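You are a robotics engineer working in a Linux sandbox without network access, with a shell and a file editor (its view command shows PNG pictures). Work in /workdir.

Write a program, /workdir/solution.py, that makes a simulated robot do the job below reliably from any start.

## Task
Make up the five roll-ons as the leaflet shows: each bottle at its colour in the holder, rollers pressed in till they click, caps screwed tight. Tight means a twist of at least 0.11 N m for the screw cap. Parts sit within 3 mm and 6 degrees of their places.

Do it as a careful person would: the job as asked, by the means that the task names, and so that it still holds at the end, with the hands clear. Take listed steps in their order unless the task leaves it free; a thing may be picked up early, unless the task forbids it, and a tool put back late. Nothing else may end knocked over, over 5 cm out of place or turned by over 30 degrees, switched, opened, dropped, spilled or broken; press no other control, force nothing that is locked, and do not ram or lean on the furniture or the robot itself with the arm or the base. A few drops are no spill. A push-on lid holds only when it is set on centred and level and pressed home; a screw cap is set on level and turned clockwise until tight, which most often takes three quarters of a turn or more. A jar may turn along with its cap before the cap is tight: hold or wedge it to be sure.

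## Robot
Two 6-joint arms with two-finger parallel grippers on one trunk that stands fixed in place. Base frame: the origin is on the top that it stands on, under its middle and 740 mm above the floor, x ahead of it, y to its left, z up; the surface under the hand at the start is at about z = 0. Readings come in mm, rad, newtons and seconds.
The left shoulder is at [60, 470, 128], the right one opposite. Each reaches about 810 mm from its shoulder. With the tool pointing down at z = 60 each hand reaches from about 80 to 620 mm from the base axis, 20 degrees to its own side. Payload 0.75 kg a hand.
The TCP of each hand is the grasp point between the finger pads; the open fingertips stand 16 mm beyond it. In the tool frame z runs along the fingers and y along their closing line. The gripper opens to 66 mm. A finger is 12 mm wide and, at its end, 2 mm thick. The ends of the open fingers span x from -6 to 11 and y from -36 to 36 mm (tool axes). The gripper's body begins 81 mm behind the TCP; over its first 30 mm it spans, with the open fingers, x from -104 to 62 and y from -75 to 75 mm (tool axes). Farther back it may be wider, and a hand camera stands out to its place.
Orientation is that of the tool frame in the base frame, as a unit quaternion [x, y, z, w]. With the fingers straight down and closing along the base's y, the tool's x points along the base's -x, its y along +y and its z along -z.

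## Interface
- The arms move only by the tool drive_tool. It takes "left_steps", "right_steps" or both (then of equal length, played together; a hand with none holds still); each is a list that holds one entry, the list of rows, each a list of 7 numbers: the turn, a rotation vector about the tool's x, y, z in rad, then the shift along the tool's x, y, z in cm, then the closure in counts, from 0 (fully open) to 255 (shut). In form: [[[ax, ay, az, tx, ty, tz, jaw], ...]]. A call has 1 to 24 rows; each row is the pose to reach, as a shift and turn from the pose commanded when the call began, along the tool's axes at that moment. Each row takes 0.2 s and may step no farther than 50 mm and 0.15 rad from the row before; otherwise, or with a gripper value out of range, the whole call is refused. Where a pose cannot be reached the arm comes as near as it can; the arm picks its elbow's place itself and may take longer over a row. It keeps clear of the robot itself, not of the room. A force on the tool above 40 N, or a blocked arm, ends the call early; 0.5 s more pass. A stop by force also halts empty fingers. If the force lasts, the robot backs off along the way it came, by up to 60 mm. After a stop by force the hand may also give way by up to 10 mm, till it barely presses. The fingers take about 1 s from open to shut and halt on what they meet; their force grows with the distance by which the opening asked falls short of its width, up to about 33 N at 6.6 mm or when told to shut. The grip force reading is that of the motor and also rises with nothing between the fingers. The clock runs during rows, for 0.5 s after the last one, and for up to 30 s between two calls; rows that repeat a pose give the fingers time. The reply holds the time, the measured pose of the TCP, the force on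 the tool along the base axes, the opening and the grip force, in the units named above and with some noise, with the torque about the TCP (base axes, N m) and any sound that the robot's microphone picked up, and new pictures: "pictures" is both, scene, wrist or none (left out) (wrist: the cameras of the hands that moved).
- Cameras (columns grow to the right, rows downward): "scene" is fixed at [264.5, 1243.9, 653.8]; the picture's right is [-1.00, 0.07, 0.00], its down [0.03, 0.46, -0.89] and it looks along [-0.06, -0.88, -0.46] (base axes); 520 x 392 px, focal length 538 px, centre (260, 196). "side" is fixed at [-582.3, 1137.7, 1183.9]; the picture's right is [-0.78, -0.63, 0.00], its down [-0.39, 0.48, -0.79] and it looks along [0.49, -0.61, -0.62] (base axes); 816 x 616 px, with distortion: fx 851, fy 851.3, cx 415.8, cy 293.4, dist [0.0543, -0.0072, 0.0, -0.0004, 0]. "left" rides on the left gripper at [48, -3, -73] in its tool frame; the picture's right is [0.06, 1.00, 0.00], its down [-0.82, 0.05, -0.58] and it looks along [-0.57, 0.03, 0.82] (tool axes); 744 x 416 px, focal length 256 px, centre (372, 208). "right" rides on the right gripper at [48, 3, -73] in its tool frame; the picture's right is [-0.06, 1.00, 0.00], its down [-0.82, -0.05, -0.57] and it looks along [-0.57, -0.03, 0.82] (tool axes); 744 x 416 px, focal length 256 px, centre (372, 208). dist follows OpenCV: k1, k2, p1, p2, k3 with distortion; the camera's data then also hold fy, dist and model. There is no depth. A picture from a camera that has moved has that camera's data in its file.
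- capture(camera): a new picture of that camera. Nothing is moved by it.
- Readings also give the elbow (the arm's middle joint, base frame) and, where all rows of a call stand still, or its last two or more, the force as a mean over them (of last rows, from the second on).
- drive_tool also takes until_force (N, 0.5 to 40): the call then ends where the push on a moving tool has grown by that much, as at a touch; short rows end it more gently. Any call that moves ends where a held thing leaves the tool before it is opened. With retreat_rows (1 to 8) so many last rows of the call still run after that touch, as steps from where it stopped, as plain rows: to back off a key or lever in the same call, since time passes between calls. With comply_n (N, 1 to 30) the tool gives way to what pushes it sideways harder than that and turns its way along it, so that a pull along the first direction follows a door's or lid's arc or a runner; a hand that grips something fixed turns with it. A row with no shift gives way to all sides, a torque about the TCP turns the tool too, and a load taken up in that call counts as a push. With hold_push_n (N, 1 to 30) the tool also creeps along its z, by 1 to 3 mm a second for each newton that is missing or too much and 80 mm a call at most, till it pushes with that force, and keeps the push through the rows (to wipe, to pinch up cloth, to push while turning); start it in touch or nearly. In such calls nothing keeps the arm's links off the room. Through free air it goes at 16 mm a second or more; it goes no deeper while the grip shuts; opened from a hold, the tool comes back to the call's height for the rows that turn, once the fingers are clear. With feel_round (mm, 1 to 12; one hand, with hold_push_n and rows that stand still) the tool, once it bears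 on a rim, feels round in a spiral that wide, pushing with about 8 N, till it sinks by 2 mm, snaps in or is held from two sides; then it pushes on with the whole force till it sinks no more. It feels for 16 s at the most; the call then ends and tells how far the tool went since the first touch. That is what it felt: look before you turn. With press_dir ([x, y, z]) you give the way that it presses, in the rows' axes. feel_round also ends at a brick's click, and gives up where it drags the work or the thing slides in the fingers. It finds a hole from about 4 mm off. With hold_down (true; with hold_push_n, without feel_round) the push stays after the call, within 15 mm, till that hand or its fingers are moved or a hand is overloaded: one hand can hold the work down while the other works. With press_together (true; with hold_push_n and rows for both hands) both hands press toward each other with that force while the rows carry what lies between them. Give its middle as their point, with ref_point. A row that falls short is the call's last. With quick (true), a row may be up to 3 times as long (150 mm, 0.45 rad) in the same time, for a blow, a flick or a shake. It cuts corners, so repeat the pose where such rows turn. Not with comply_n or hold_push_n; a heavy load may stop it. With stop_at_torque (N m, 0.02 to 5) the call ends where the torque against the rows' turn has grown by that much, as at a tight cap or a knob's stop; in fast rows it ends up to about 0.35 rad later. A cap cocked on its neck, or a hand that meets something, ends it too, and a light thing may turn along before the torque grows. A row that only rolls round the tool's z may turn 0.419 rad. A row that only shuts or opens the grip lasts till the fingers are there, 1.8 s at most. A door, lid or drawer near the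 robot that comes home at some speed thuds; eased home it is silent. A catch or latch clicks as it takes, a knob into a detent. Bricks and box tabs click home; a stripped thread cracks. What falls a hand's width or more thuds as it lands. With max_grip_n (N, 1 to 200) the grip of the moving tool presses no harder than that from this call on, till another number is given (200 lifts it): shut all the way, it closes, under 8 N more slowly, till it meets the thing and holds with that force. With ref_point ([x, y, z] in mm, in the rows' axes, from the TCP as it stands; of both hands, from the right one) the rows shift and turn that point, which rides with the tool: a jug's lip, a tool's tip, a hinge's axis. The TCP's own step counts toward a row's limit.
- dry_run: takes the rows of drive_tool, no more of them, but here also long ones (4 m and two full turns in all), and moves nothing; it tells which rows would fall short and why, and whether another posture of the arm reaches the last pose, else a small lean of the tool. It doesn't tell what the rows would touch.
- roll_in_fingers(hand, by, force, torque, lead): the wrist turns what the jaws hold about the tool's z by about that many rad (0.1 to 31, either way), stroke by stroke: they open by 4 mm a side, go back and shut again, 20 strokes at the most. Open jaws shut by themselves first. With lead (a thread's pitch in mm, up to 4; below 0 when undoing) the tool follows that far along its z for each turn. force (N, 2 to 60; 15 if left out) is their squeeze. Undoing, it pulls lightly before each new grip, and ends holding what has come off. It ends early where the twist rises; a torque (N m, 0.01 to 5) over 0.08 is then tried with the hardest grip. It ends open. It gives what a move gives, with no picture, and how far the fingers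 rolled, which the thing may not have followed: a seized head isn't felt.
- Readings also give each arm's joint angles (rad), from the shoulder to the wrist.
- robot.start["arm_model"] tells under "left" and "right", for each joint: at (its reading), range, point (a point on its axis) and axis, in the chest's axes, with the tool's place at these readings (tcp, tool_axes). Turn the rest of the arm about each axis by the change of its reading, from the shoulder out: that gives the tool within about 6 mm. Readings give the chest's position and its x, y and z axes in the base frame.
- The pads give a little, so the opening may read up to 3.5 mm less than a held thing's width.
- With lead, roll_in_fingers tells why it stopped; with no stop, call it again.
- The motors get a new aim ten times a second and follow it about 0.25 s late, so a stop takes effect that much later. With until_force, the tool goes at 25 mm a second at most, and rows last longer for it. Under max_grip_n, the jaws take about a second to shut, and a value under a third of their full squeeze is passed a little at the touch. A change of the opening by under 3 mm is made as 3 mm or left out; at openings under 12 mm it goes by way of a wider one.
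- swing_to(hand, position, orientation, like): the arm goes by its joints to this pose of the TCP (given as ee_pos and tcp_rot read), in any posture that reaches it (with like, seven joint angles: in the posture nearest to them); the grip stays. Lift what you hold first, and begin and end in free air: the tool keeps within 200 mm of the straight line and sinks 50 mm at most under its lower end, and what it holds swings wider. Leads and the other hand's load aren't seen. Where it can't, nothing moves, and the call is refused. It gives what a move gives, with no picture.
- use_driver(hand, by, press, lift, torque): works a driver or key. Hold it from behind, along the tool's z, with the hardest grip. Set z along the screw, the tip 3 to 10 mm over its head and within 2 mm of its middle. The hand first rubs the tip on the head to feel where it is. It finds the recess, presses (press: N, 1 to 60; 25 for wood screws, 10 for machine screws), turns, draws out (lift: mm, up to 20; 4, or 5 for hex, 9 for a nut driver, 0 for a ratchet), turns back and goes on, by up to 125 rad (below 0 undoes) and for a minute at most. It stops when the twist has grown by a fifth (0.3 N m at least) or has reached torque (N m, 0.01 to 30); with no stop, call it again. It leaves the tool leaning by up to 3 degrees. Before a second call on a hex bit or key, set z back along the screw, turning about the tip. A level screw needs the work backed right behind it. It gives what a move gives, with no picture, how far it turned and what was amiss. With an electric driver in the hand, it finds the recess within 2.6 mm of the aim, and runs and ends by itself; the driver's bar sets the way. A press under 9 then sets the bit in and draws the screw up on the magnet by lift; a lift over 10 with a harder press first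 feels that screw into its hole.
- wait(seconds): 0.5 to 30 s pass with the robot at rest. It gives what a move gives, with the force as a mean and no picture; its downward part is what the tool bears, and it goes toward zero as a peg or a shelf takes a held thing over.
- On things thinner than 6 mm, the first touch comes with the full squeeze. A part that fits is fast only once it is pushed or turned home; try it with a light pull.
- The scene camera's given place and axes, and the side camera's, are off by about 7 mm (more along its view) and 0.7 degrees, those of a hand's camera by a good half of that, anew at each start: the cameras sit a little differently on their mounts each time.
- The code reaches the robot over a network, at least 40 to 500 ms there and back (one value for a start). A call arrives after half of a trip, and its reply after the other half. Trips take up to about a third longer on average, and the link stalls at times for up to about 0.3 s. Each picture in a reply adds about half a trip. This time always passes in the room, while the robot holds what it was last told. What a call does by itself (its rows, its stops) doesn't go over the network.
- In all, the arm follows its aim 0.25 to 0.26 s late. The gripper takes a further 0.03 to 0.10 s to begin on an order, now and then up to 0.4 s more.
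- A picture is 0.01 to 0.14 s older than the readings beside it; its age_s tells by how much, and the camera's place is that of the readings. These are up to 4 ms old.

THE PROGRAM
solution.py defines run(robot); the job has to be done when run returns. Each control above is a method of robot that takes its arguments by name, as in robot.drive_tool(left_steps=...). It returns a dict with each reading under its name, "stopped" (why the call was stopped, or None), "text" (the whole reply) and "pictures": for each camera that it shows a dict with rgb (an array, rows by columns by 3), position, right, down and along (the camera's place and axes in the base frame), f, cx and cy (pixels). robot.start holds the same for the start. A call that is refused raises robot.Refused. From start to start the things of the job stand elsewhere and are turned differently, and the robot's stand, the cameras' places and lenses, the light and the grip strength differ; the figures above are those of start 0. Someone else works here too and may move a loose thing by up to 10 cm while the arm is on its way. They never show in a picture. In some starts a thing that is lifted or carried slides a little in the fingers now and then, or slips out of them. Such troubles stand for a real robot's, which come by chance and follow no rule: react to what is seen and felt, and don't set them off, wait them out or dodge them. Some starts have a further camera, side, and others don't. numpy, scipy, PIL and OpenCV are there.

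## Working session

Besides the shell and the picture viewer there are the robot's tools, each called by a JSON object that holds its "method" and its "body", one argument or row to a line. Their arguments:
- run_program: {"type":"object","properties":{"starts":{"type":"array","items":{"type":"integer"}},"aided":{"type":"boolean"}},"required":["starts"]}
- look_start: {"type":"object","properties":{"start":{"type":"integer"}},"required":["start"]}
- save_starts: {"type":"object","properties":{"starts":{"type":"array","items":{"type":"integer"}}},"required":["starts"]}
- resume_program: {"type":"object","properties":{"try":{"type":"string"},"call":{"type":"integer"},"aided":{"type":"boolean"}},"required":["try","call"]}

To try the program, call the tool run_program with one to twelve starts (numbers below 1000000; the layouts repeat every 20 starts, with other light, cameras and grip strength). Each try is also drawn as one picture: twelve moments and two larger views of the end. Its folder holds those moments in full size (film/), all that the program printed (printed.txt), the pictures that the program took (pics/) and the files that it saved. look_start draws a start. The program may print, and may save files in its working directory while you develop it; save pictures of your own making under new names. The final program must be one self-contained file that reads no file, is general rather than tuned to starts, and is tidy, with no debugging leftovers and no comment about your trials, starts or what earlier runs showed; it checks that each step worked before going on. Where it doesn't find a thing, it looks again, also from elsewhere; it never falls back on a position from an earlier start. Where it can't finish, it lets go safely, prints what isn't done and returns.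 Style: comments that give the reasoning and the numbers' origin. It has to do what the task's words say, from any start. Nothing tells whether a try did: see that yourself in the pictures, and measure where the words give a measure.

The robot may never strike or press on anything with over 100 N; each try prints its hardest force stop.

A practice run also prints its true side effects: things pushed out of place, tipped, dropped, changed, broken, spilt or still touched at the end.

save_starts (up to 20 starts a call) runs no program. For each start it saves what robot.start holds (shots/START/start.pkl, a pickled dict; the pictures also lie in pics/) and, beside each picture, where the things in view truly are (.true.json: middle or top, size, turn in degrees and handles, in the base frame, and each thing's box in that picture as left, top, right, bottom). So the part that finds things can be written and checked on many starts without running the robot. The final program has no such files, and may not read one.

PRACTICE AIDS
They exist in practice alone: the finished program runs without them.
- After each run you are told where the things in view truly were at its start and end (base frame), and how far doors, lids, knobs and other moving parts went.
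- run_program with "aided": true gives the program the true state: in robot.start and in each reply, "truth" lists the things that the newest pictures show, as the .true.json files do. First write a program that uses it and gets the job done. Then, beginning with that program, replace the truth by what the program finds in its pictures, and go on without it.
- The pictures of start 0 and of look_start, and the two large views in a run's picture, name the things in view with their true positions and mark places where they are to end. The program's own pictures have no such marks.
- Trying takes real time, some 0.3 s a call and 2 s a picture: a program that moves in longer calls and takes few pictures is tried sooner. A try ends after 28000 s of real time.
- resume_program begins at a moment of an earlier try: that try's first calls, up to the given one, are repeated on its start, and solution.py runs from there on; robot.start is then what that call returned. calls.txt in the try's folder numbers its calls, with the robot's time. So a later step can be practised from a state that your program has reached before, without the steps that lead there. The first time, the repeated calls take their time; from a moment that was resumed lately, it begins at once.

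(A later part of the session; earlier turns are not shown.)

```bash
cd /workdir/dev; sed -n 1,250p p4_job.py
```

```text
from p3_hand import *  # DEV
# ---------------------------------------------------------------- the job

LEANS = -np.arange(0, 0.56, 0.03)
# Headings for a grip, best first: a quarter turn from the direction given, then further and further off.
SQUARELY = np.pi / 2 * np.array([1, -1, 2, 0])
ALL_ROUND = np.array([side * np.pi / 2 + np.pi / 12 * k for k in sorted(range(-5, 7), key=abs) for side in (1, -1)])
# Points on the table to look down on, to either side. A picture covers 180 mm across and all the depth.
LOOKOUTS = (300, 400), (300, 270), (280, 150), (260, 40), (300, 520), (200, 90), (200, 210), (200, 330), (370, 210), (370, 340)
SHORTEST_STROKE, TURN_STEP = 1.2, 0.125
CAP_TORQUE = 0.17  # half as much again as the 0.11 N m asked for


def turned_about_grip(tool, lean, angle):
    """The tool turned clockwise, seen from above, about the axis of the part that it grips with this lean."""
    R = rot(upright(0, lean).T @ UP * -angle)
    return tool * Pose(UP * 10 - R @ UP * 10, R)


class Job:
    def __init__(self, robot):
        self.left, self.right = self.hands = Hand(robot, 'left'), Hand(robot, 'right')
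        self.holder, self.leans = None, LEANS
        self.done = [0] * 5  # how many parts each roll-on has
        self.lookouts = [np.array([x, sign * y, 0.0]) for x, y in LOOKOUTS for sign in (1, -1)]
        # The part in work: where it last stood, the grip that set it on its roll-on, how far it is screwed on.
        self.stood, self.set_on, self.turned = None, None, 0.0

    def pocket(self, k):
        return self.holder * Pose([(k - 2) * PITCH, POCKET_Y, POCKET_FLOOR])

    def alone(self, hand):
        for other in self.hands:
            if other is not hand:
                other.park()

    def look(self, hand, but=None):
        """A picture in which the roll-ons in the holder are masked."""
        view = hand.look()
        for k, count in enumerate(self.done):
            for solid in stack(count) if k != but else ():
                view.hide(self.pocket(k)(np.maximum(solid, [-np.inf, -np.inf, BOTTLE.mouth])))
        return view

    def overlook(self, hand, p):
        """A picture from straight above a point. The lean takes the fingers out of the way and puts the
        middle of what is left of the picture 65 mm behind the hand."""
        y = hand.sign * max(hand.sign * p[1], -60)
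        near, far = (Pose([p[0], y + way * 65, 190], upright(way * np.pi / 2, 0.4)) for way in (hand.sign, -hand.sign))
        self.alone(hand)
        hand.set_jaw(FULL_GAP)
        hand.travel(far if hand.reaches(far) else near)
        return self.look(hand)

    # ------------------------------------------------------------ calibration

    def sight(self, hand, view):
        """The holder's pose in the tool frame and its weight, as a list of one or none."""
        guess = spot_holder(view)
        pose = guess and fit_holder(view, guess, tilt=0.1, height=20)
        if not pose or pose.count < 120:
            return []
        self.holder = self.holder or pose
        play = np.diag(np.square([0.7, 0.7, 0.5, 0.004, 0.004, 0.004]))  # the joints' backlash
        spread = np.linalg.inv(pose.info + 1e-6 * np.eye(6)) + play
        return [(hand, hand.q, hand.tool.inverse() * pose, np.linalg.cholesky(np.linalg.inv(spread)).T)]

    def calibrate(self, sights):
        """The joints' errors and the holder's pose for which all sights show one level holder on the table."""
        sigma = np.r_[np.tile([0.02, 0.015, 0.02, 0.05, 0.05, 0.05], 2), 1e3, 1e3, 1e3]

        def misses(x):
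            errors, holder = {self.left: x[:6], self.right: x[6:12]}, standing([x[12], x[13], 0], x[14])
            return np.concatenate([weight @ (hand.fk(q + errors[hand]) * seen).minus(holder)
                                   for hand, q, seen, weight in sights] + [x / sigma])

        x = np.r_[self.left.error, self.right.error, self.holder.p[:2], self.holder.yaw]
        for _ in range(4):
            r = misses(x)
            J = np.array([(misses(x + step * 1e-5) - r) / 1e-5 for step in np.eye(15)]).T
            x -= np.linalg.lstsq(J, r, rcond=None)[0]
        if np.linalg.norm(misses(x)[:-15].reshape(-1, 6), axis=1).max() > 10:  # in standard deviations; 2 is usual
            raise Trouble('the holder was moved while it was measured')
        self.left.error, self.right.error, self.holder = x[:6], x[6:12], standing([x[12], x[13], 0], x[14])

    def viewpoint(self, hand, heading, view):
        """The pose with this heading from which most of the holder is in sight, or None."""
        marks = self.holder([[(k - 2) * PITCH, PATCH_Y + dy, HOLDER_TOP] for k in range(5) for dy in (0, 45)])
        own, best = view.placed(hand.mount), (4, None)
        for along, back, lean in itertools.product((-60, 0, 60), range(0, 201, 50), (-0.2, 0, 0.3)):
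            p = self.holder([along, 0, 140])
            tool = Pose(p + back * unit((hand.shoulder - p) * [1, 1, 0]), upright(heading, lean))
            score = own.sees(own.project(tool.inverse()(marks))).sum() - 0.01 * back - 0.005 * abs(along) - abs(lean)
            if score > best[0] and np.hypot(*tool.p[:2]) > 170 and hand.reaches(tool):  # 170: clear of the trunk
                best = score, tool
        return best[1]

    def survey(self):
        """Finds the cameras' mounts, the holder and, from views of it with the wrists turned, the joints' errors."""
        sights, self.holder = [], None
        self.left.error = self.right.error = np.zeros(6)
        for hand in self.hands:
            self.alone(hand)
            first, sure = [], False
            for x, y, z, heading, lean in ((260, 150, 220, 1, 0.5), (260, 40, 190, -1, 0), (260, 40, 190, 1, 0.5),
                                           (260, 280, 220, 1, 0.5), (200, 100, 200, -1, 0)):
                hand.move(hand.eased(Pose([x, hand.sign * y, z], upright(hand.sign * heading * np.pi / 2, lean))))
                view = hand.look()
                mount, support = hand.find_mount(view)
                if support > 0.6:
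                    hand.mount, sure = mount, True
                first = self.sight(hand, view.placed(hand.tool * hand.mount))
                if sure and (first or sights):
                    break
            sights += first
            if not sights or not sure:
                raise Trouble('the holder was not found')
            self.calibrate(sights)
            for heading in hand.sign * np.array([0.9, -0.2, -1.3, -2.4]):
                tool = self.viewpoint(hand, heading, view)
                if tool:
                    hand.move(tool)
                    sights += self.sight(hand, hand.look())
                    self.calibrate(sights)
        # A shift of the holder between the two hands' turns would pass for an error of both waists.
        hand, q = sights[0][:2]
        self.alone(hand)
        hand.move(hand.fk(q + hand.error))
        again = self.sight(hand, hand.look())
        if not again:
            raise Trouble('the holder was moved while it was measured')
        self.calibrate(sights + again)

    def find_holder_again(self, hand):
        """In case someone has moved it."""
        for side in (0, 100, -100):
            view = self.overlook(hand, self.holder.p + SIDEWAYS * side)
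            guess = spot_holder(view)
            pose = guess and fit_holder(view, guess)
            if pose and pose.count > 120:
                if apart(pose.p, self.holder.p) > 5 or abs(wrap(pose.yaw - self.holder.yaw)) > 0.04:
                    self.holder = standing([*pose.p[:2], 0], pose.yaw)
                return

    # ------------------------------------------------------------ choosing grips

    def obstacles(self, kind=None, parts=(), but=None):
        """Upright boxes (pose, half sizes, top) round the holder, the roll-ons in it and some loose parts."""
        boxes = [(self.holder, (HOLDER_LENGTH / 2, HOLDER_WIDTH / 2), HOLDER_TOP)]
        boxes += [(self.pocket(k), (np.abs(solid[:, 0]).max(),) * 2, POCKET_FLOOR + solid[:, 2].max())
                  for k, count in enumerate(self.done) if k != but for solid in stack(count)]
        return boxes + [(part, (kind.width / 2,) * 2, part.p[2] + kind.height) for part in parts]

    @staticmethod
    def fits(hand, tool, gap, boxes, rise, margin=3.0):
        """Whether the hand can stand at a pose, and rise from it, without coming near a box."""
        if not all(hand.reaches(tool.raised(by), margin + 3) for by in (0, rise)) or abs(hand.solve(tool)[5]) > 2.85:
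            return False
        hull = tool(hand_hull(gap))
        return not any(np.any(np.all(np.abs(pose.inverse()(hull)[:, :2]) < np.add(half, margin), axis=1)
                              & (hull[:, 2] < top + 3)) for pose, half, top in boxes)

    def grip_at(self, hand, kind, part, leans, margin=3.0):
        """The least lean, and the best heading for it, to take a standing part; None if there is none."""
        boxes = self.obstacles(kind, part.neighbours)
        headings = wrap(part.yaw, np.pi / 2) + SQUARELY if kind is BOTTLE else ALL_ROUND
        for lean, heading in itertools.product(leans, headings):
            tool = kind.grasp(part.p, heading, lean)
            if self.fits(hand, tool, kind.opening, boxes, 40, margin):
                return lean, heading
        return None

    def grip_for(self, hand, kind, k):
        """The same, to put a part on roll-on k. With a cap there must also be room for a stroke."""
        foot, boxes = self.pocket(k)(UP * kind.seat), self.obstacles(but=k)
        turns = np.linspace(0, SHORTEST_STROKE, 4) if kind is CAP else [0]
        for lean, heading in itertools.product(self.leans, self.holder.yaw + (SQUARELY if kind is BOTTLE else ALL_ROUND)):
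            tools = [kind.grasp(foot, heading - turn, lean) for turn in turns]
            if all(self.fits(hand, tool, kind.opening, boxes, kind.mouth - kind.seat + 8) for tool in tools):
                return lean, heading
        return None

    # ------------------------------------------------------------ fetching

    def loose_parts(self, view, kind, k):
        """The parts in the picture that would do for roll-on k. Beyond x = 440 stands the leaflet, whose
        drawings can pass for parts."""
        view.hide(self.holder(list(itertools.product(*np.outer([HOLDER_LENGTH, HOLDER_WIDTH], [-0.5, 0.5]), (0, HOLDER_TOP)))))
        return [part for part in spot(view, kind) if part.colour in (k, None) and part.support > 0.5 and 60 < part.p[0] < 440]

    def search(self, kind, k):
        """Looks round where the part last stood, then at one lookout after the other, till one is seen clearly.
        Parts left on the table go first."""
        found = []
        for p in ([] if self.stood is None else [self.stood + SIDEWAYS * 50, self.stood - SIDEWAYS * 50]) + self.lookouts:
            found += self.loose_parts(self.overlook(self.left if p[1] > 0 else self.right, p), kind, k)
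            if found and best_of(found).support > 0.7:
                self.lookouts.sort(key=lambda lookout: lookout is not p)
                return max(found, key=lambda part: (part.support > 0.7, part.p[2] < 2, part.support))
        if not found:
            raise Trouble('no %s was found' % kind.name)
        return best_of(found)

    def take(self, hand, kind, k, part, lean):
        """Takes a loose part. It may have been moved meanwhile, so it is found again from just above."""
        self.alone(hand)
        hand.set_jaw(kind.opening)
        for looks in range(5):
            self.stood, grip = part.p, self.grip_at(hand, kind, part, [lean])
            if not grip:
                raise Trouble('the %s can not be gripped where it stands' % kind.name)
            above = kind.grasp(part.p, grip[1], lean).raised(kind.height - kind.hold + 30)
            if looks and apart(above.p, hand.tool.p) < 8 and abs(wrap(grip[1] - heading_of(hand.tool.R))) < 0.3:
                return self.grab(hand, kind, part, *grip)
            hand.travel(above)
            parts = self.loose_parts(self.look(hand), kind, k)
            if not parts:
                raise Trouble('the %s is no longer there' % kind.name)
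            part = min(parts, key=lambda other: apart(other.p, self.stood))
        raise Trouble('the %s does not stay in one place' % kind.name)

    def grab(self, hand, kind, part, lean, heading, k=None):
        """Goes down round a part (on roll-on k, if given), centres on it by a last look and shuts."""
        tool = kind.grasp(part.p, heading, lean)
        hand.set_jaw(kind.opening)
        hand.travel(tool.raised(kind.height - kind.hold + 30))
        hand.move(tool, 10, until_force=15)
        if hand.stopped:
            raise Trouble('the fingers met something')
        hand.move(tool, within=1.0)
        seen = fit_standing(self.look(hand, but=k), kind, part)
        if seen.support < 0.45:
            raise Trouble('the %s is not between the fingers' % kind.name)
        tool = kind.grasp(seen.p, heading, lean)
        if np.linalg.norm(tool.p - hand.tool.p) > 1.8:
            hand.move(tool, within=0.8)
        hand.close_on(kind, seen)

    def bare_place(self, looker, kind, grips):
        """A place on bare table where each (hand, lean) of the grips can hold the part, turned to the heading
        of the first. The looker is an empty hand. Both arms reach only a patch round (230, 0)."""
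        holder, views = self.holder.inverse(), {}
        grid = [np.array([x, y, 0.0]) for x in range(150, 361, 15) for y in range(-210, 211, 15)]
        grid = [p for p in sorted(grid, key=lambda p: apart(p, (230, 0)))
                if np.any(np.abs(holder(p)[:2]) > (HOLDER_LENGTH / 2 + 35, HOLDER_WIDTH / 2 + 35))]
        yaws = np.arange(6 if kind is BOTTLE else 1) * np.pi / 12
        for (room, margin), p, yaw in itertools.product(((38, 10), (29, 10), (29, 5)), grid, yaws):
            ways = [self.grip_at(hand, kind, standing(p, yaw), [lean], margin) for hand, lean in grips]
            if not all(ways):
                continue
```

```bash
cd /workdir/dev; sed -n 250,490p p4_job.py
```

```text
                continue
            if all(abs(p[1] - y) > 45 for y in views):
                views[p[1]] = self.overlook(looker, p)
            if any(is_bare(view, p, room) for view in views.values()):
                return standing(p, ways[0][1])
        raise Trouble('there is no bare place for the %s' % kind.name)

    def set_down(self, hand, place):
        """Stands the carried part on the table and returns its pose. It may have slid, so it goes by touch."""
        tool = place * hand.gripped.inverse()
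        self.alone(hand)
        hand.travel(tool.raised(hand.kind.shoulder - hand.kind.hold + 25))
        hand.look()
        for _ in range(3):  # the joints' friction can feign a touch
            hand.move(tool.raised(-4), 5, until_force=12)
            if (hand.tool * hand.held).p[2] < 4:
                break
        self.stood = (hand.tool * hand.held).p * [1, 1, 0]
        hand.leave()
        return standing(self.stood, place.yaw)

    def fetch(self, kind, k, grips):
        """Has a hand that reaches roll-on k take the part. If that hand can't get at the part as it needs to
        hold it, the part goes by way of the table."""
        part = self.search(kind, k)
        hand = min(grips, key=lambda hand: (-grips[hand][0], not self.grip_at(hand, kind, part, grips[hand][:1])))
        lean = grips[hand][0]
        if not self.grip_at(hand, kind, part, [lean]):
            leans = {giver: grip[0] for giver in self.hands for grip in [self.grip_at(giver, kind, part, self.leans)] if grip}
            if not leans:
                raise Trouble('the %s is out of reach' % kind.name)
            giver = max(leans, key=leans.get)
            place = self.bare_place(giver, kind, [(giver, leans[giver]), (hand, lean)])
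            self.take(giver, kind, k, part, leans[giver])
            part = self.set_down(giver, place)
        self.take(hand, kind, k, part, lean)
        return hand

    # ------------------------------------------------------------ putting together

    def see_base(self, view, kind, k, guess):
        """The frame of roll-on k as this picture shows it, or None: its pocket for a bottle, else the bottle."""
        if kind is BOTTLE:
            offset = self.holder.inverse() * self.pocket(k)
            holder = fit_holder(view, guess * offset.inverse())
            base, clear = holder * offset, holder.count > 60
        else:
            base = fit(view, stack_outline(KINDS.index(kind)), guess, [2, 2, 1, 0.005, 0.005, 0.05], (8, 5, 3, 2))
            clear = base.support > 0.5
        return base if clear and apart(base.p, self.pocket(k).p) < 8 else None  # the calibration is good to 4 mm

    def offer(self, hand, k, heading):
        """Brings the carried part down to 10 mm over its opening, looking at both three times on the way. The
        second look must show the place; higher up it may be out of the picture, lower down hidden by the part."""
        kind, base = hand.kind, self.pocket(k)
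        above = hand.pose_for(base(UP * kind.mouth), heading)
        hand.travel(Pose([*above.p[:2], TRAVEL_HEIGHT], above.R))
        for height in (28, 16, 10):
            seen = self.see_base(self.look(hand, but=k), kind, k, base)
            if not seen and height == 16:
                raise Trouble('the %s place is not where it was' % COLOURS[k])
            base = seen or base
            if kind is BOTTLE:
                heading += wrap(base.yaw - heading, np.pi / 2)
            tool = hand.eased(hand.pose_for(base(UP * (kind.mouth + height)), heading))
            hand.move(tool, 15, **({} if seen else {'until_force': 15}))
        return base, heading

    def lower(self, hand, base, heading):
        """Lowers the carried part till it rests or stops sinking. The openings leave 1.3 mm all round, and the
        joints stray least while they keep their direction, so it goes in short steps that are each aimed
        anew. Four steps without headway make a push of about 10 N; if none is felt, a joint is only sticking."""
        heights = [hand.height_over(base)]
        while heights[-1] > self.rest(hand.kind) + 0.5:
            idle = sum(height < heights[-1] + 3 for height in heights[:-1])
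            if idle >= (4 if hand.force[2] > 5 else 8):
                return
            hand.move(hand.eased(hand.pose_for(base(UP * (heights[-1] - 2.5)), heading)))
            heights.append(hand.height_over(base))

    def insert(self, hand, k, heading):
        """Sets the carried part into its opening; returns the roll-on's frame as it was seen. Feeling for the
        opening comes last, since it can tip the part in the fingers."""
        kind = hand.kind
        for tries in range(4):
            base, heading = self.offer(hand, k, heading)
            if tries and hand.held.support < 0.45:
                raise Trouble('the %s has tipped in the fingers' % kind.name)
            hand.sounds.clear()
            self.lower(hand, base, heading)
            if tries == 3 and hand.height_over(base) > self.rest(kind) + 4.5:
                hand.move(hand.eased(hand.pose_for(base(UP * (hand.height_over(base) + 3)), heading)), within=0.7)
                self.press(hand, 12, feel_round=5)
            if hand.height_over(base) < self.rest(kind) + 4.5:  # a cap may ride on the neck's rim till it is turned
                return base
            hand.relax()
        raise Trouble('the %s does not go in' % kind.name)

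    @staticmethod
    def press(hand, force, **options):
        hand.play([hand.aim] * 12, hold_push_n=force, press_dir=hand.down, **options)

    def click_in(self, hand):
        for force in (16, 23, 30):
            if 'snap' in hand.sounds:
                return
            self.press(hand, force)
        if 'snap' not in hand.sounds:
            raise Trouble('the roller did not click')

    def swing(self, hand, k, lean, tool, way):
        """Motor angles for turning about the grip, from this pose on as far as reach, wrist and neighbours allow."""
        path, boxes = [wrap(hand.ik(tool) - hand.error)], self.obstacles(but=k)
        while len(path) <= 44:
            turned = turned_about_grip(tool, lean, way * TURN_STEP * len(path))
            q = hand.solve(turned)
            if not self.fits(hand, turned, CAP.opening, boxes, 0, 0) or abs(q[5] - path[-1][5]) > 1:
                break
            path.append(q)
        return path

    def screw(self, hand, k, base, lean):
        """Turns the cap stroke by stroke till it stalls at once in a fresh grip. No stroke goes far past where
        the thread should end, since fingers that turn on round a tight cap roll off it."""
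        while self.turned < THREAD_TURN + 8:
            rows = 6 + int(max(THREAD_TURN - self.turned, 0) / TURN_STEP)
            path = self.swing(hand, k, lean, hand.tool, 1)[:rows + 1]
            try:
                hand.follow(path[1:], stop_at_torque=CAP_TORQUE, hold_push_n=4, press_dir=hand.down)
            finally:
                gained = TURN_STEP * np.argmin([abs(q[5] - hand.q[5]) for q in path])
                self.turned += gained
            if hand.stopped and gained < 0.7:
                hand.move(turned_about_grip(hand.tool, lean, -0.04))  # takes the twist off the wrist
                if self.turned < THREAD_TURN - 2:
                    raise Trouble('the cap stalls before it is down')
                return
            heading = heading_of(hand.tool.R)
            hand.let_go()
            foot = base(UP * self.rest(CAP))
            back = self.swing(hand, k, lean, CAP.grasp(foot, heading, lean), -1)
            if len(back) < 4 and gained < 0.3:
                raise Trouble('there is no room to turn the cap')
            hand.follow(back[1:])
            hand.move(hand.fk(back[-1] + hand.error), within=1.2)
            hand.close_on(CAP, Pose(foot))
        raise Trouble('the cap does not get tight')

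    def rest(self, kind):
        """The height over the bottle's foot at which the part now being added rests under its own weight."""
        return kind.seat + {BOTTLE: 0.0, ROLLER: 1.5, CAP: max(THREAD_TURN - self.turned, 0) * THREAD_LEAD / (2 * np.pi)}[kind]

    def inspect(self, hand, kind, k, lean, heading):
        """Lets go and checks from above that the part is on roll-on k. Returns the bottle's pose."""
        hand.leave()
        hand.move(hand.eased(kind.grasp(self.pocket(k)(UP * kind.seat), heading, lean).raised(kind.height - kind.hold + 30)))
        outline = stack_outline(KINDS.index(kind) + 1)
        base = fit(self.look(hand, but=k), outline, self.pocket(k), [2, 2, 1, 0.005, 0.005, 0.08], (8, 5, 3, 2))
        if base.support < 0.55:
            raise Trouble('the %s does not sit as it should' % kind.name)
        return base

    def square_up(self, hand, k, base, lean, heading):
        """A pocket lets its bottle turn by 7.5 degrees; over 4 of the 6 allowed, it is turned back by the cap."""
        for _ in range(3):
            skew = wrap(base.yaw - self.holder.yaw, np.pi / 2)
            if abs(skew) < np.radians(4):
                return
            self.grab(hand, CAP, Pose(base(UP * CAP.seat)), lean, heading, k)
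            hand.move(turned_about_grip(hand.tool, lean, skew))
            base = self.inspect(hand, CAP, k, lean, heading)
        raise Trouble('the bottle stands askew')

    # ------------------------------------------------------------ the steps and their retries

    def add(self, kind, k):
        """Puts the next part on roll-on k. If an earlier attempt left it there, it is gripped again."""
        if self.set_on:
            (hand, lean, heading), self.set_on, base = self.set_on, None, self.pocket(k)
            self.alone(hand)
            self.grab(hand, kind, base.raised(self.rest(kind)), lean, heading, k)
        else:
            grips = {hand: grip for hand in self.hands for grip in [self.grip_for(hand, kind, k)] if grip}
            if not grips:
                raise Trouble('the %s place is out of reach' % COLOURS[k])
            hand = self.fetch(kind, k, grips)
            lean, heading = grips[hand]
            self.turned = 0.0
            base = self.insert(hand, k, heading)
        self.set_on = hand, lean, heading
        if kind is ROLLER:
            self.click_in(hand)
        if kind is CAP:
            self.screw(hand, k, base, lean)
        base = self.inspect(hand, kind, k, lean, heading)
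        if kind is CAP:
            self.square_up(hand, k, base, lean, heading)
        self.done[k] += 1
        self.stood = self.set_on = None

    def clear_hands(self):
        """After trouble: leaves a part that is on its roll-on, stands any other on the table."""
        for hand in self.hands:
            if hand.kind and self.set_on:
                hand.leave()
            hand.rise()
        hand, empty = self.hands if self.left.kind else self.hands[::-1]
        if self.holder:
            self.find_holder_again(empty)
        if hand.kind:
            self.set_down(hand, self.bare_place(empty, hand.kind, [(hand, hand.lean)]))

    def withdraw(self):
        if self.left.kind or self.right.kind:
            self.clear_hands()
        for hand in self.hands:
            hand.park()

    def persist(self, name, step, *arguments):
        """Tries a step up to six times and tells whether it worked. Each attempt prefers a little more lean,
        which adds some 10 mm of reach and shows things from another angle."""
        for attempt in range(6):
            self.leans = np.roll(LEANS, -2 * attempt)
            try:
                if attempt:
                    self.clear_hands()
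                step(*arguments)
                return True
            except Trouble as trouble:
                print('%s: %s' % (name, trouble))
        return False


def run(robot):
    job = Job(robot)
    steps = [('%s %s' % (COLOURS[k], kind.name), kind, k) for kind in KINDS for k in range(5)]
    if job.persist('survey', job.survey):
        while steps and job.persist(steps[0][0], job.add, *steps[0][1:]):
            steps.pop(0)
    job.persist('withdrawing', job.withdraw)
    print('Not done: %s.' % ', '.join(step[0] for step in steps) if steps else 'All five roll-ons are made up.')
```

```bash
cd /workdir/dev; cat p2_see.py
```

```text
from p1_arm import *  # DEV
# ---------------------------------------------------------------- the things

# All sizes were measured in hand-camera pictures. The holder's frame lies on the table under its middle,
# with x along the pockets in the order of their colour patches.
COLOURS = 'red', 'yellow', 'green', 'blue', 'purple'
HOLDER_LENGTH, HOLDER_WIDTH, HOLDER_TOP = 296.0, 76.0, 32.0
PITCH, POCKET, POCKET_Y, POCKET_FLOOR, PATCH_Y = 58.0, 34.7, 5.85, 8.0, -24.6
TRAY, RACK = 4.0, 11.0  # the heights at which parts stand on them
THREAD_LEAD, THREAD_TURN = 2.45, 6 * np.pi  # a cap sinks 7.4 mm in three turns


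def ring(radius, z, count=40):
    a = np.arange(count) * 2 * np.pi / count
    return np.c_[radius * np.cos(a), radius * np.sin(a), np.full(count, z)]


def lathe(*profile):
    return np.vstack([ring(radius, z) for radius, z in profile])


def square(half, corner, z):
    corners = ring(corner, z, 20) @ rot(UP * np.pi / 20).T
    return corners + np.sign(corners) * [half - corner, half - corner, 0]


class Kind:
    """A kind of part, in a frame at the middle of its foot.

    solids: convex hulls that make up its outline, from the foot up; eye: the hull of a mark on its top;
    hold: height of the grip, which the fingertips pass by 6 mm; shoulder: height at which it narrows;
    mouth and seat: height of its foot over the bottle's when it enters and when it is home.
    """

    def __init__(self, name, width, solids, eye, hold, shoulder, mouth, seat):
        self.name, self.width, self.solids, self.eye = name, width, solids, eye
        self.hold, self.shoulder, self.mouth, self.seat = hold, shoulder, mouth, seat
        self.height = max(solid[:, 2].max() for solid in solids)
        self.opening = width + 14  # room for a 3 mm miss, yet clear of the neighbours

    def grasp(self, foot, heading, lean):
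        R = upright(heading, lean)
        return Pose(foot + UP * self.hold - R[:, 2] * 10, R)

    def edges(self, view, pose):
        return [(*silhouette(view, pose, solids), any_edge, 0.0) for solids in (self.solids, [self.eye])]


BALL = np.vstack([ring(6.5 * np.cos(a), 20.5 + 6.5 * np.sin(a)) for a in np.linspace(0.28, 1.5, 6)])
BOTTLE = Kind('bottle', 32.0, [np.vstack([square(16, 5, 1), square(16, 5, 54), ring(10.5, 58)]), lathe((10.5, 58), (10.5, 72))],
              eye=ring(8.0, 72.0), hold=36.0, shoulder=54.0, mouth=HOLDER_TOP - POCKET_FLOOR, seat=0.0)
ROLLER = Kind('roller', 19.0, [lathe((6.8, 3), (6.8, 8.5)), lathe((9.5, 8.5), (9.5, 19.4), (7.2, 22.3)), BALL],
              eye=BALL, hold=18.5, shoulder=19.4, mouth=72.0, seat=63.0)  # so held, the fingertips stay over the neck
CAP = Kind('cap', 28.8, [lathe((14.4, 0), (14.4, 32.7), (13.3, 34.6))],
           eye=ring(13.3, 34.6), hold=18.0, shoulder=32.7, mouth=90.0, seat=60.0)
KINDS = BOTTLE, ROLLER, CAP  # the leaflet's order


def stack(count):
    """The solids of a roll-on that has its first 'count' parts, in the bottle's frame."""
    return [solid + UP * kind.seat for kind in KINDS[:count] for solid in kind.solids]


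# ---------------------------------------------------------------- fitting outlines to pictures

def hsv(rgb):
    return np.moveaxis(cv2.cvtColor(np.float32(rgb) / 255, cv2.COLOR_RGB2HSV), -1, 0)


def colour_of(rgb):
    """Index into COLOURS for each pixel, or -1. The bands are wide enough for the cameras' colour casts."""
    h, s, v = hsv(rgb)
    bands = [(s > 0.55) & ((h < 16) | (h > 345)), (s > 0.62) & (h > 28) & (h < 60), (s > 0.35) & (h > 80) & (h < 150),
             (s > 0.35) & (h > 190) & (h < 240), (s > 0.25) & (h > 255) & (h < 325)]
    return np.select([band & (v > 0.08) for band in bands], range(5), -1)


class View:
    """A picture, its camera's pose, and a mask of the pixels that nothing known stands in front of."""

    def __init__(self, picture, camera):
        self.image = cv2.GaussianBlur(np.float32(picture['rgb']), (0, 0), 0.7)
        self.f, self.centre, self.camera = picture['f'], np.array([picture['cx'], picture['cy']]) - 0.5, camera
        self.free = np.zeros(self.image.shape[:2], np.uint8)
        self.free[3:-3, 3:-3] = 1

    def placed(self, camera):
        """The same picture with another camera pose and a mask of its own."""
        view = copy.copy(self)
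        view.camera, view.free = camera, self.free.copy()
        return view

    def project(self, points):
        c = (points - self.camera.p) @ self.camera.R
        return c[..., :2] / np.maximum(c[..., 2:], 5.0) * self.f + self.centre

    def on_plane(self, uv, z):
        uv = np.atleast_2d(uv)
        rays = np.c_[(uv - self.centre) / self.f, np.ones(len(uv))] @ self.camera.R.T
        return self.camera.p + rays * (z - self.camera.p[2]) / np.minimum(rays[:, 2:], -0.05)

    def sample(self, uv, image=None):
        uv = np.float32(uv)
        return cv2.remap(self.image if image is None else image, uv[..., 0], uv[..., 1], cv2.INTER_LINEAR)

    def sees(self, uv):
        return self.sample(uv if uv.ndim == 3 else uv[None], self.free).reshape(uv.shape[:-1]) > 0

    def colours(self, points):
        """The colours at those of the points that are in sight, as a picture of one row."""
        uv = self.project(points)
        return self.sample(uv[None])[:, self.sees(uv)]

    def hide(self, points):
        hull = np.int32(cv2.convexHull(np.float32(self.project(points))))
        cv2.fillPoly(self.free, [hull], 0)
        cv2.polylines(self.free, [hull], True, 0, 5)


# An outline is a list of (model points, their normals in the picture, gate, bias in pixels).
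# The gate says from the colours just inside and outside whether an edge can be the one meant.

def any_edge(inside, outside):
    return np.ones(inside.shape[:-1], bool)


def normals(view, pose, points, along):
    t = unit(view.project(pose(points + 0.01 * along)) - view.project(pose(points)) + 1e-9)
    return np.c_[-t[:, 1], t[:, 0]]


def rectangle(view, pose, middle, size, counts):
    points, along = [], []
    for nx, ny in ((1, 0), (-1, 0), (0, 1), (0, -1)):
        length, count = (size[1], counts[0]) if nx else (size[0], counts[1])
        for t in np.linspace(-1, 1, count) * (length / 2 - 2):
            points.append(np.add(middle, [nx * size[0] / 2 - ny * t, ny * size[1] / 2 + nx * t, 0]))
            along.append([-ny, nx, 0])
    return np.array(points), normals(view, pose, np.array(points), np.array(along))


def silhouette(view, pose, solids):
    """Points about 3 pixels apart round the joint outline of some convex solids."""
    flats = [np.float32(view.project(pose(solid))) for solid in solids]
    hulls = [cv2.convexHull(flat, returnPoints=False)[:, 0] for flat in flats]
    points, outward = [], []
    for k, solid in enumerate(solids):
        loop = np.r_[hulls[k], hulls[k][0]]
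        sides = np.diff(flats[k][loop], axis=0)
        way = np.r_[0, np.cumsum(np.linalg.norm(sides, axis=1))]
        at = np.linspace(0, way[-1], int(np.clip(way[-1] / 3, 24, 150)), endpoint=False)
        i = np.searchsorted(way, at, 'right') - 1
        share = ((at - way[i]) / (way[i + 1] - way[i]))[:, None]
        found = solid[loop[i]] * (1 - share) + solid[loop[i + 1]] * share
        keep = np.ones(len(found), bool)
        for other in set(range(len(solids))) - {k}:
            keep &= [cv2.pointPolygonTest(flats[other][hulls[other]], (float(u), float(v)), True) < -1
                     for u, v in view.project(pose(found))]
        points.append(found[keep])
        outward.append(unit(sides[i][keep])[:, ::-1] * [1, -1])
    return np.vstack(points), np.vstack(outward)


def find_edges(view, uv, normal, width, gate):
    """The best edge within 'width' pixels along each normal: its offset, whether there is one, its strength."""
    steps = np.arange(-width - 3, width + 3.01, 0.5)
    line = uv[:, None] + steps[None, :, None] * normal[:, None]
    beside = normal[:, None, ::-1] * [1, -1]
    profile = (view.sample(line) + view.sample(line + beside) + view.sample(line - beside)) / 3
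    strength = np.linalg.norm(profile[:, 7:-5] - profile[:, 5:-7], axis=2)
    ok = np.zeros_like(strength, bool)
    ok[:, 1:-1] = (strength[:, 1:-1] >= strength[:, :-2]) & (strength[:, 1:-1] > strength[:, 2:])
    ok &= gate(profile[:, :-12], profile[:, 12:]) & view.sees(line[:, 6:-6]) & (strength > 3)
    steps = steps[6:-6]
    best = np.argmax(ok * np.sqrt(strength) / (1 + (steps / (1.5 * width)) ** 2), axis=1)
    row, i = np.arange(len(uv)), np.clip(best, 1, len(steps) - 2)
    a, b, c = strength[row, i - 1], strength[row, i], strength[row, i + 1]
    return steps[i] + 0.25 * (a - c) / np.minimum(a - 2 * b + c, -1e-6), ok[row, best], b


def fit(view, outline, prior, sigma, widths, start=None):
    """The pose at which an outline lies best on the picture's edges, held to the prior by sigma (three
    shifts, three turns). The search narrows through 'widths'. The pose carries how many points found an edge
    within a pixel (count), their share of those in sight (support), and the fit's information matrix."""
    pose, pull = (start or prior).nudged(np.zeros(6)), np.diag(1 / np.square(sigma))
    for width in widths:
        pieces = []
        for points, normal, gate, bias in outline(view, pose):
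            if len(points):
                uv = view.project(pose(points))
                shift, found, strength = find_edges(view, uv + bias * normal, normal, width, gate)
                pieces.append((points, normal, np.sum(uv * normal, axis=1) + shift, found, strength, view.sees(uv)))
        points, normal, target, found, strength, seen = map(np.concatenate, zip(*pieces))

        def miss(trial):
            return np.sum(view.project(trial(points)) * normal, axis=1) - target

        for _ in range(3):
            r = miss(pose)
            J = np.array([(miss(pose.nudged(step * 1e-4)) - r) / 1e-4 for step in np.eye(6)]).T
            weight = found * strength / (strength + 6) / (1 + (r / (0.3 * width)) ** 2) ** 1.5
            info = J.T @ (J * weight[:, None])
            pose = pose.nudged(-np.linalg.solve(info + pull, J.T @ (weight * r) + pull @ pose.minus(prior)))
    pose.count = int(np.sum(found & seen & (np.abs(miss(pose)) < 1.0)))
    pose.support, pose.info = pose.count / max(seen.sum(), 0.5 * len(seen)), info
    return pose


def best_of(poses):
    return max(poses, key=lambda pose: pose.support)


# ---------------------------------------------------------------- outlines

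# Three straight edges of a finger's tip as its own camera sees them (tool frame, the +y finger, shut).
FINGER_EDGES = np.array([[[8.66, 3.11, 13.6], [14.67, 15.75, -16.0]], [[5.5, 0.0, 16.3], [0.0, 0.08, 15.6]],
                         [[-2.78, 0.37, 12.6], [-18.57, 4.68, -31.6]]])
# Two hulls that cover a finger in that camera's picture.
FINGER_HULLS = (np.array([[8.2, 0, 16.5], [8.2, 2.2, 16.5], [-1.6, 0, 16], [17.5, 21.5, -29], [-25, 6.5, -50],
                          [-25, 40, -50], [17.5, 8, -29]]),
                np.array([[17.5, 8, -29], [22, 30, -36], [20, 80, -30], [-25, 6.5, -50], [-25, 80, -50],
                          [25, 10, -60], [25, 80, -60], [0, 8, -75]]))


def finger_outline(gap):
    def black_on_light(inside, outside):
        return (inside.mean(-1) < np.minimum(0.5 * outside.mean(-1), 65)) & (outside.mean(-1) > 45)

    def outline(view, pose):
        pieces = []
        for sign, ((a, b), count, way) in itertools.product((1, -1), zip(FINGER_EDGES, (16, 6, 16), (-1, 1, 1))):
            points = (np.linspace(a, b, count) + SIDEWAYS * gap / 2) * [1, sign, 1]
            pieces.append((points, normals(view, pose, points, (b - a) * [1, sign, 1] * sign * way), black_on_light, 0.0))
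        return pieces
    return outline


def patch_outline(view, pose):
    def gate(k):
        return lambda inside, outside: (colour_of(inside) == k) & (colour_of(outside) < 0) & (outside.max(-1) > 40)
    return [(*rectangle(view, pose, [(k - 2) * PITCH, PATCH_Y, HOLDER_TOP + 0.45], (32, 15), (6, 12)), gate(k), 0.0)
            for k in range(5)]


def holder_outline(view, pose):
    """The patches, the top's rim and the pockets, whose chamfered edges show half a pixel inside."""
    def plain(inside, outside):
        return (colour_of(inside) < 0) & (colour_of(outside) < 0) & (np.minimum(inside.max(-1), outside.max(-1)) > 38)
    rim = (*rectangle(view, pose, UP * HOLDER_TOP, (HOLDER_LENGTH, HOLDER_WIDTH), (16, 50)), plain, 0.0)
    pockets = [(*rectangle(view, pose, [(k - 2) * PITCH, POCKET_Y, HOLDER_TOP], (POCKET, POCKET), (8, 8)), plain, -0.55)
               for k in range(5)]
    return patch_outline(view, pose) + [rim] + pockets


def stack_outline(count):
    """What stands out of the holder of a roll-on that has its first 'count' parts."""
    def outline(view, pose):
        top = KINDS[count - 1]
        points, normal = silhouette(view, pose, stack(count))
        shown = points[:, 2] > BOTTLE.mouth + 4
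        pieces = [(points[shown], normal[shown]), silhouette(view, pose, [top.eye + UP * top.seat])]
        if top is not BOTTLE:
            pieces.append(silhouette(view, pose, [solid + UP * top.seat for solid in top.solids[top is ROLLER:]]))
        return [(*piece, any_edge, 0.0) for piece in pieces]
    return outline


# ---------------------------------------------------------------- finding things

def blobs(mask, least):
    mask = cv2.morphologyEx(np.uint8(mask), cv2.MORPH_OPEN, np.ones((3, 3)))
    contours = cv2.findContours(mask, cv2.RETR_EXTERNAL, cv2.CHAIN_APPROX_NONE)[0]
    return [np.float32(contour[:, 0]) for contour in contours if cv2.contourArea(contour) >= least]


def spot_holder(view):
    """A rough pose from the longest row of 32 x 15 mm patches in the right order, or None."""
    colours, marks, row = colour_of(view.image), [], []
    for k in range(5):
        for contour in blobs(colours == k, 40):
            flat = np.float32(view.on_plane(contour, HOLDER_TOP)[:, :2])
            middle, (a, b), angle = cv2.minAreaRect(flat)
            if 24 < max(a, b) < 42 and 10 < min(a, b) < 21 and cv2.contourArea(flat) > 0.75 * a * b:
                marks.append((k, np.array(middle), np.radians(angle + 90 * (a < b))))
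    for (k, middle, angle), (k2, middle2, _) in itertools.combinations(marks, 2):
        step = (middle2 - middle) / max(k2 - k, 1e-3)
        if 48 < np.linalg.norm(step) < 70 and abs(np.sin(angle - np.arctan2(step[1], step[0]))) < 0.3:
            row = max(row, [mark for mark in marks if apart(middle + (mark[0] - k) * step, mark[1]) < 9], key=len)
    if len(row) < 2:
        return None
    step, middle = np.polyfit([mark[0] - 2 for mark in row], [mark[1] for mark in row], 1)
    R = rot(UP * np.arctan2(step[1], step[0]))
    middle = view.camera.p + (np.r_[middle, HOLDER_TOP] - view.camera.p) * PITCH / np.linalg.norm(step)
    return Pose(middle - R @ [0, PATCH_Y, HOLDER_TOP], R)


def fit_holder(view, guess, tilt=0.003, height=1.0):
    """The holder's pose near a guess. The patches can't be mistaken, so they go first if enough is seen of them."""
    level, sigma = standing([*guess.p[:2], 0], guess.yaw), [20, 20, height, tilt, tilt, 0.1]
    pose = fit(view, patch_outline, level, sigma, (10, 6, 3), guess)
    if pose.count < 30:
        pose = fit(view, holder_outline, level, [3, 3, height, tilt, tilt, 0.01], (5, 3), guess)
    return fit(view, holder_outline, level, sigma, (2.5, 2, 2), pose)


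def fit_standing(view, kind, guess):
    """An upright part near a guess. A fit may stick on what a part mirrors, so the best of several is taken."""
    prior, sigma = standing(guess.p, guess.yaw), [2.5, 2.5, 1.5, 0.003, 0.003, 0.1 if kind is BOTTLE else 1e-3]
    if kind is ROLLER and guess.p[2] > RACK / 2:  # its stem is hidden in the rack or the neck
        kind = copy.copy(ROLLER)
        kind.solids = ROLLER.solids[1:]
    return best_of(fit(view, kind.edges, prior, sigma, widths, Pose(prior.p + shift, prior.R))
                   for shift in (0, *ring(1.5, 0, 4)) for widths in ((4, 3, 2), (8, 5, 3, 2)))


def rough_bottles(view, colour):
    """Upright bottles fitted to the blobs of a colour that have about a bottle's size."""
    def gate(inside, outside):
        return (colour_of(inside) == colour) & (colour_of(outside) != colour)

    def outline(view, pose):
        return [(*silhouette(view, pose, BOTTLE.solids), gate, 0.0)]

    for contour in blobs((colour_of(view.image) == colour) & (view.free > 0), 150):
        moments = cv2.moments(cv2.convexHull(contour))
        p = view.on_plane(np.array([moments['m10'], moments['m01']]) / moments['m00'], 46)[0]
        if 500 < moments['m00'] * ((p - view.camera.p) @ view.camera.R[:, 2] / view.f) ** 2 < 5000:
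            yield best_of(fit(view, outline, standing([*p[:2], TRAY], yaw), [8, 8, 1, 0.003, 0.003, 0.3],
                              (12, 8, 5, 3, 2)) for yaw in np.arange(4) * np.pi / 8)


def rough_rounds(view, kind, z):
    """Likely middles of caps' tops or rollers' balls at height z, in the picture laid flat at that height.
    Round a cap's top all edges face its middle. A roller has such edges too, though faint on the pale table,
    and its mirror ball is full of edges that run every way."""
    scale = max(0.5, (view.camera.p[2] - z) / 300)
    grid = np.arange(-260, 261) * scale
    middle = view.on_plane(view.centre - [0, 90], z)[0]
    xs, ys = np.meshgrid(middle[0] + grid, middle[1] + grid)
    uv = view.project(np.dstack([xs, ys, np.full(xs.shape, z)]))
    flat, free = view.sample(uv), cv2.erode(view.sample(uv, view.free), np.ones((3, 3)))
    gx, gy = cv2.Sobel(flat, -1, 1, 0) / 8, cv2.Sobel(flat, -1, 0, 1) / 8
    xx, yy, xy = (np.sum(product, axis=2) for product in (gx * gx, gy * gy, gx * gy))
    weight = free / (xx + yy + 9.0)  # any edge clear of the grain counts as one
    level, slanted, either = (xx - yy) * weight, 2 * xy * weight, (xx + yy) * weight
    reach = int((kind.width / 2 + 2) / scale)
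    kx, ky = np.meshgrid(*[np.arange(-reach, reach + 1) * scale] * 2)
    r, angle = np.hypot(kx, ky), 2 * np.arctan2(ky, kx)

    def mean(image, region, factor=1.0):
        return cv2.filter2D(image, -1, region * factor / region.sum())

    band = np.abs(r - 14) < 1.5 * max(scale, 0.8) if kind is CAP else np.abs(r - 7.5) < 3
    score = mean(level, band, np.cos(angle)) + mean(slanted, band, np.sin(angle))
    if kind is ROLLER:
        score = (score + mean(either, r < 6.5) - np.hypot(mean(level, r < 6.5), mean(slanted, r < 6.5))) / 2
    peaks = np.argwhere((score == cv2.dilate(score, np.ones((2 * reach + 1,) * 2))) & (score > 0.38))
    return [np.array([xs[i, j], ys[i, j], z]) for i, j in sorted(peaks, key=lambda ij: -score[tuple(ij)])[:14]]


def on_blue_tray(view, p):
    """Whether the blue within 45 mm of p lies round it, and not only to one side."""
    around = np.vstack([ring(radius, TRAY, 60) for radius in range(15, 46, 5)]) + [p[0], p[1], 0]
    uv = view.project(around)
    blue = np.float32(around[view.sees(uv) & (colour_of(view.sample(uv[None]))[0] == COLOURS.index('blue')), :2])
    return len(blue) > 10 and cv2.pointPolygonTest(cv2.convexHull(blue), (float(p[0]), float(p[1])), True) > -3


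def looks_like(view, kind, pose):
    """Whether the colours within a fitted outline are the part's: a cap's top is gold, or mirrors the lamp;
    a roller is grey all over, and its ball is mottled and not much darker than its shoulder, unlike a hole."""
    if kind is BOTTLE:
        return True
    radii, z = ((3, 7, 11), kind.height) if kind is CAP else ((1.5, 3, 4.5), 24)
    top, shoulder = view.colours(pose(np.vstack([ring(r, z, 16) for r in radii]))), view.colours(pose(ring(8.6, 20.5)))
    if top.size < 100 or not shoulder.size:
        return False
    hue, saturation, light = hsv(top)
    if kind is CAP:
        return np.mean((hue > 20) & (hue < 70) & (saturation > 0.3) | (light > 0.85)) > 0.6
    return (max(np.median(saturation), np.median(hsv(shoulder)[1])) < 0.4 and light.std() > 0.1 * light.mean()
            and 0.45 < np.median(light) / np.median(hsv(shoulder)[2]) < 1.4 and pose.support > 0.62)


def spot(view, kind):
    """The parts of a kind that stand in the picture, each with its neighbours and, if a bottle, its colour."""
    if kind is BOTTLE:
        mark, rough = 40.0, [(pose.p + UP * 40, pose.yaw, k) for k in range(5) for pose in rough_bottles(view, k)]
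    else:
        mark = 34.0 if kind is CAP else 22.0
        rough = [(p, 0.0, None) for p in rough_rounds(view, kind, mark + TRAY)]
    parts = []
    for p, yaw, colour in rough:
        foot = TRAY / 2 if kind is BOTTLE else 0.0 if not on_blue_tray(view, p) else RACK if kind is ROLLER else TRAY
        part = fit_standing(view, kind, standing(view.on_plane(view.project(p), foot + mark)[0] - UP * mark, yaw))
        part.colour = colour
        if part.support > 0.45 and looks_like(view, kind, part):
            parts.append(part)
    for part in parts:
        part.neighbours = [other for other in parts if apart(other.p, part.p) > kind.width / 2]
    return parts


def is_bare(view, p, radius):
    """Whether the picture shows plain, light table all round p: no edge, no tray, nothing lying there."""
    grid = np.arange(-radius, radius + 1, 3.0)
    xs, ys = np.meshgrid(p[0] + grid, p[1] + grid)
    uv = view.project(np.dstack([xs, ys, 0 * xs]))
    disc, seen = np.hypot(xs - p[0], ys - p[1]) <= radius, view.sees(uv)
    if seen[disc].mean() < 0.9:
        return False
    _, saturation, value = hsv(view.sample(uv))
    steps = np.hypot(*np.gradient(value))[seen & disc] / np.median(value)
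    return steps.max() < 0.08 and np.median(saturation) < 0.5 and np.median(value) > 0.2
```

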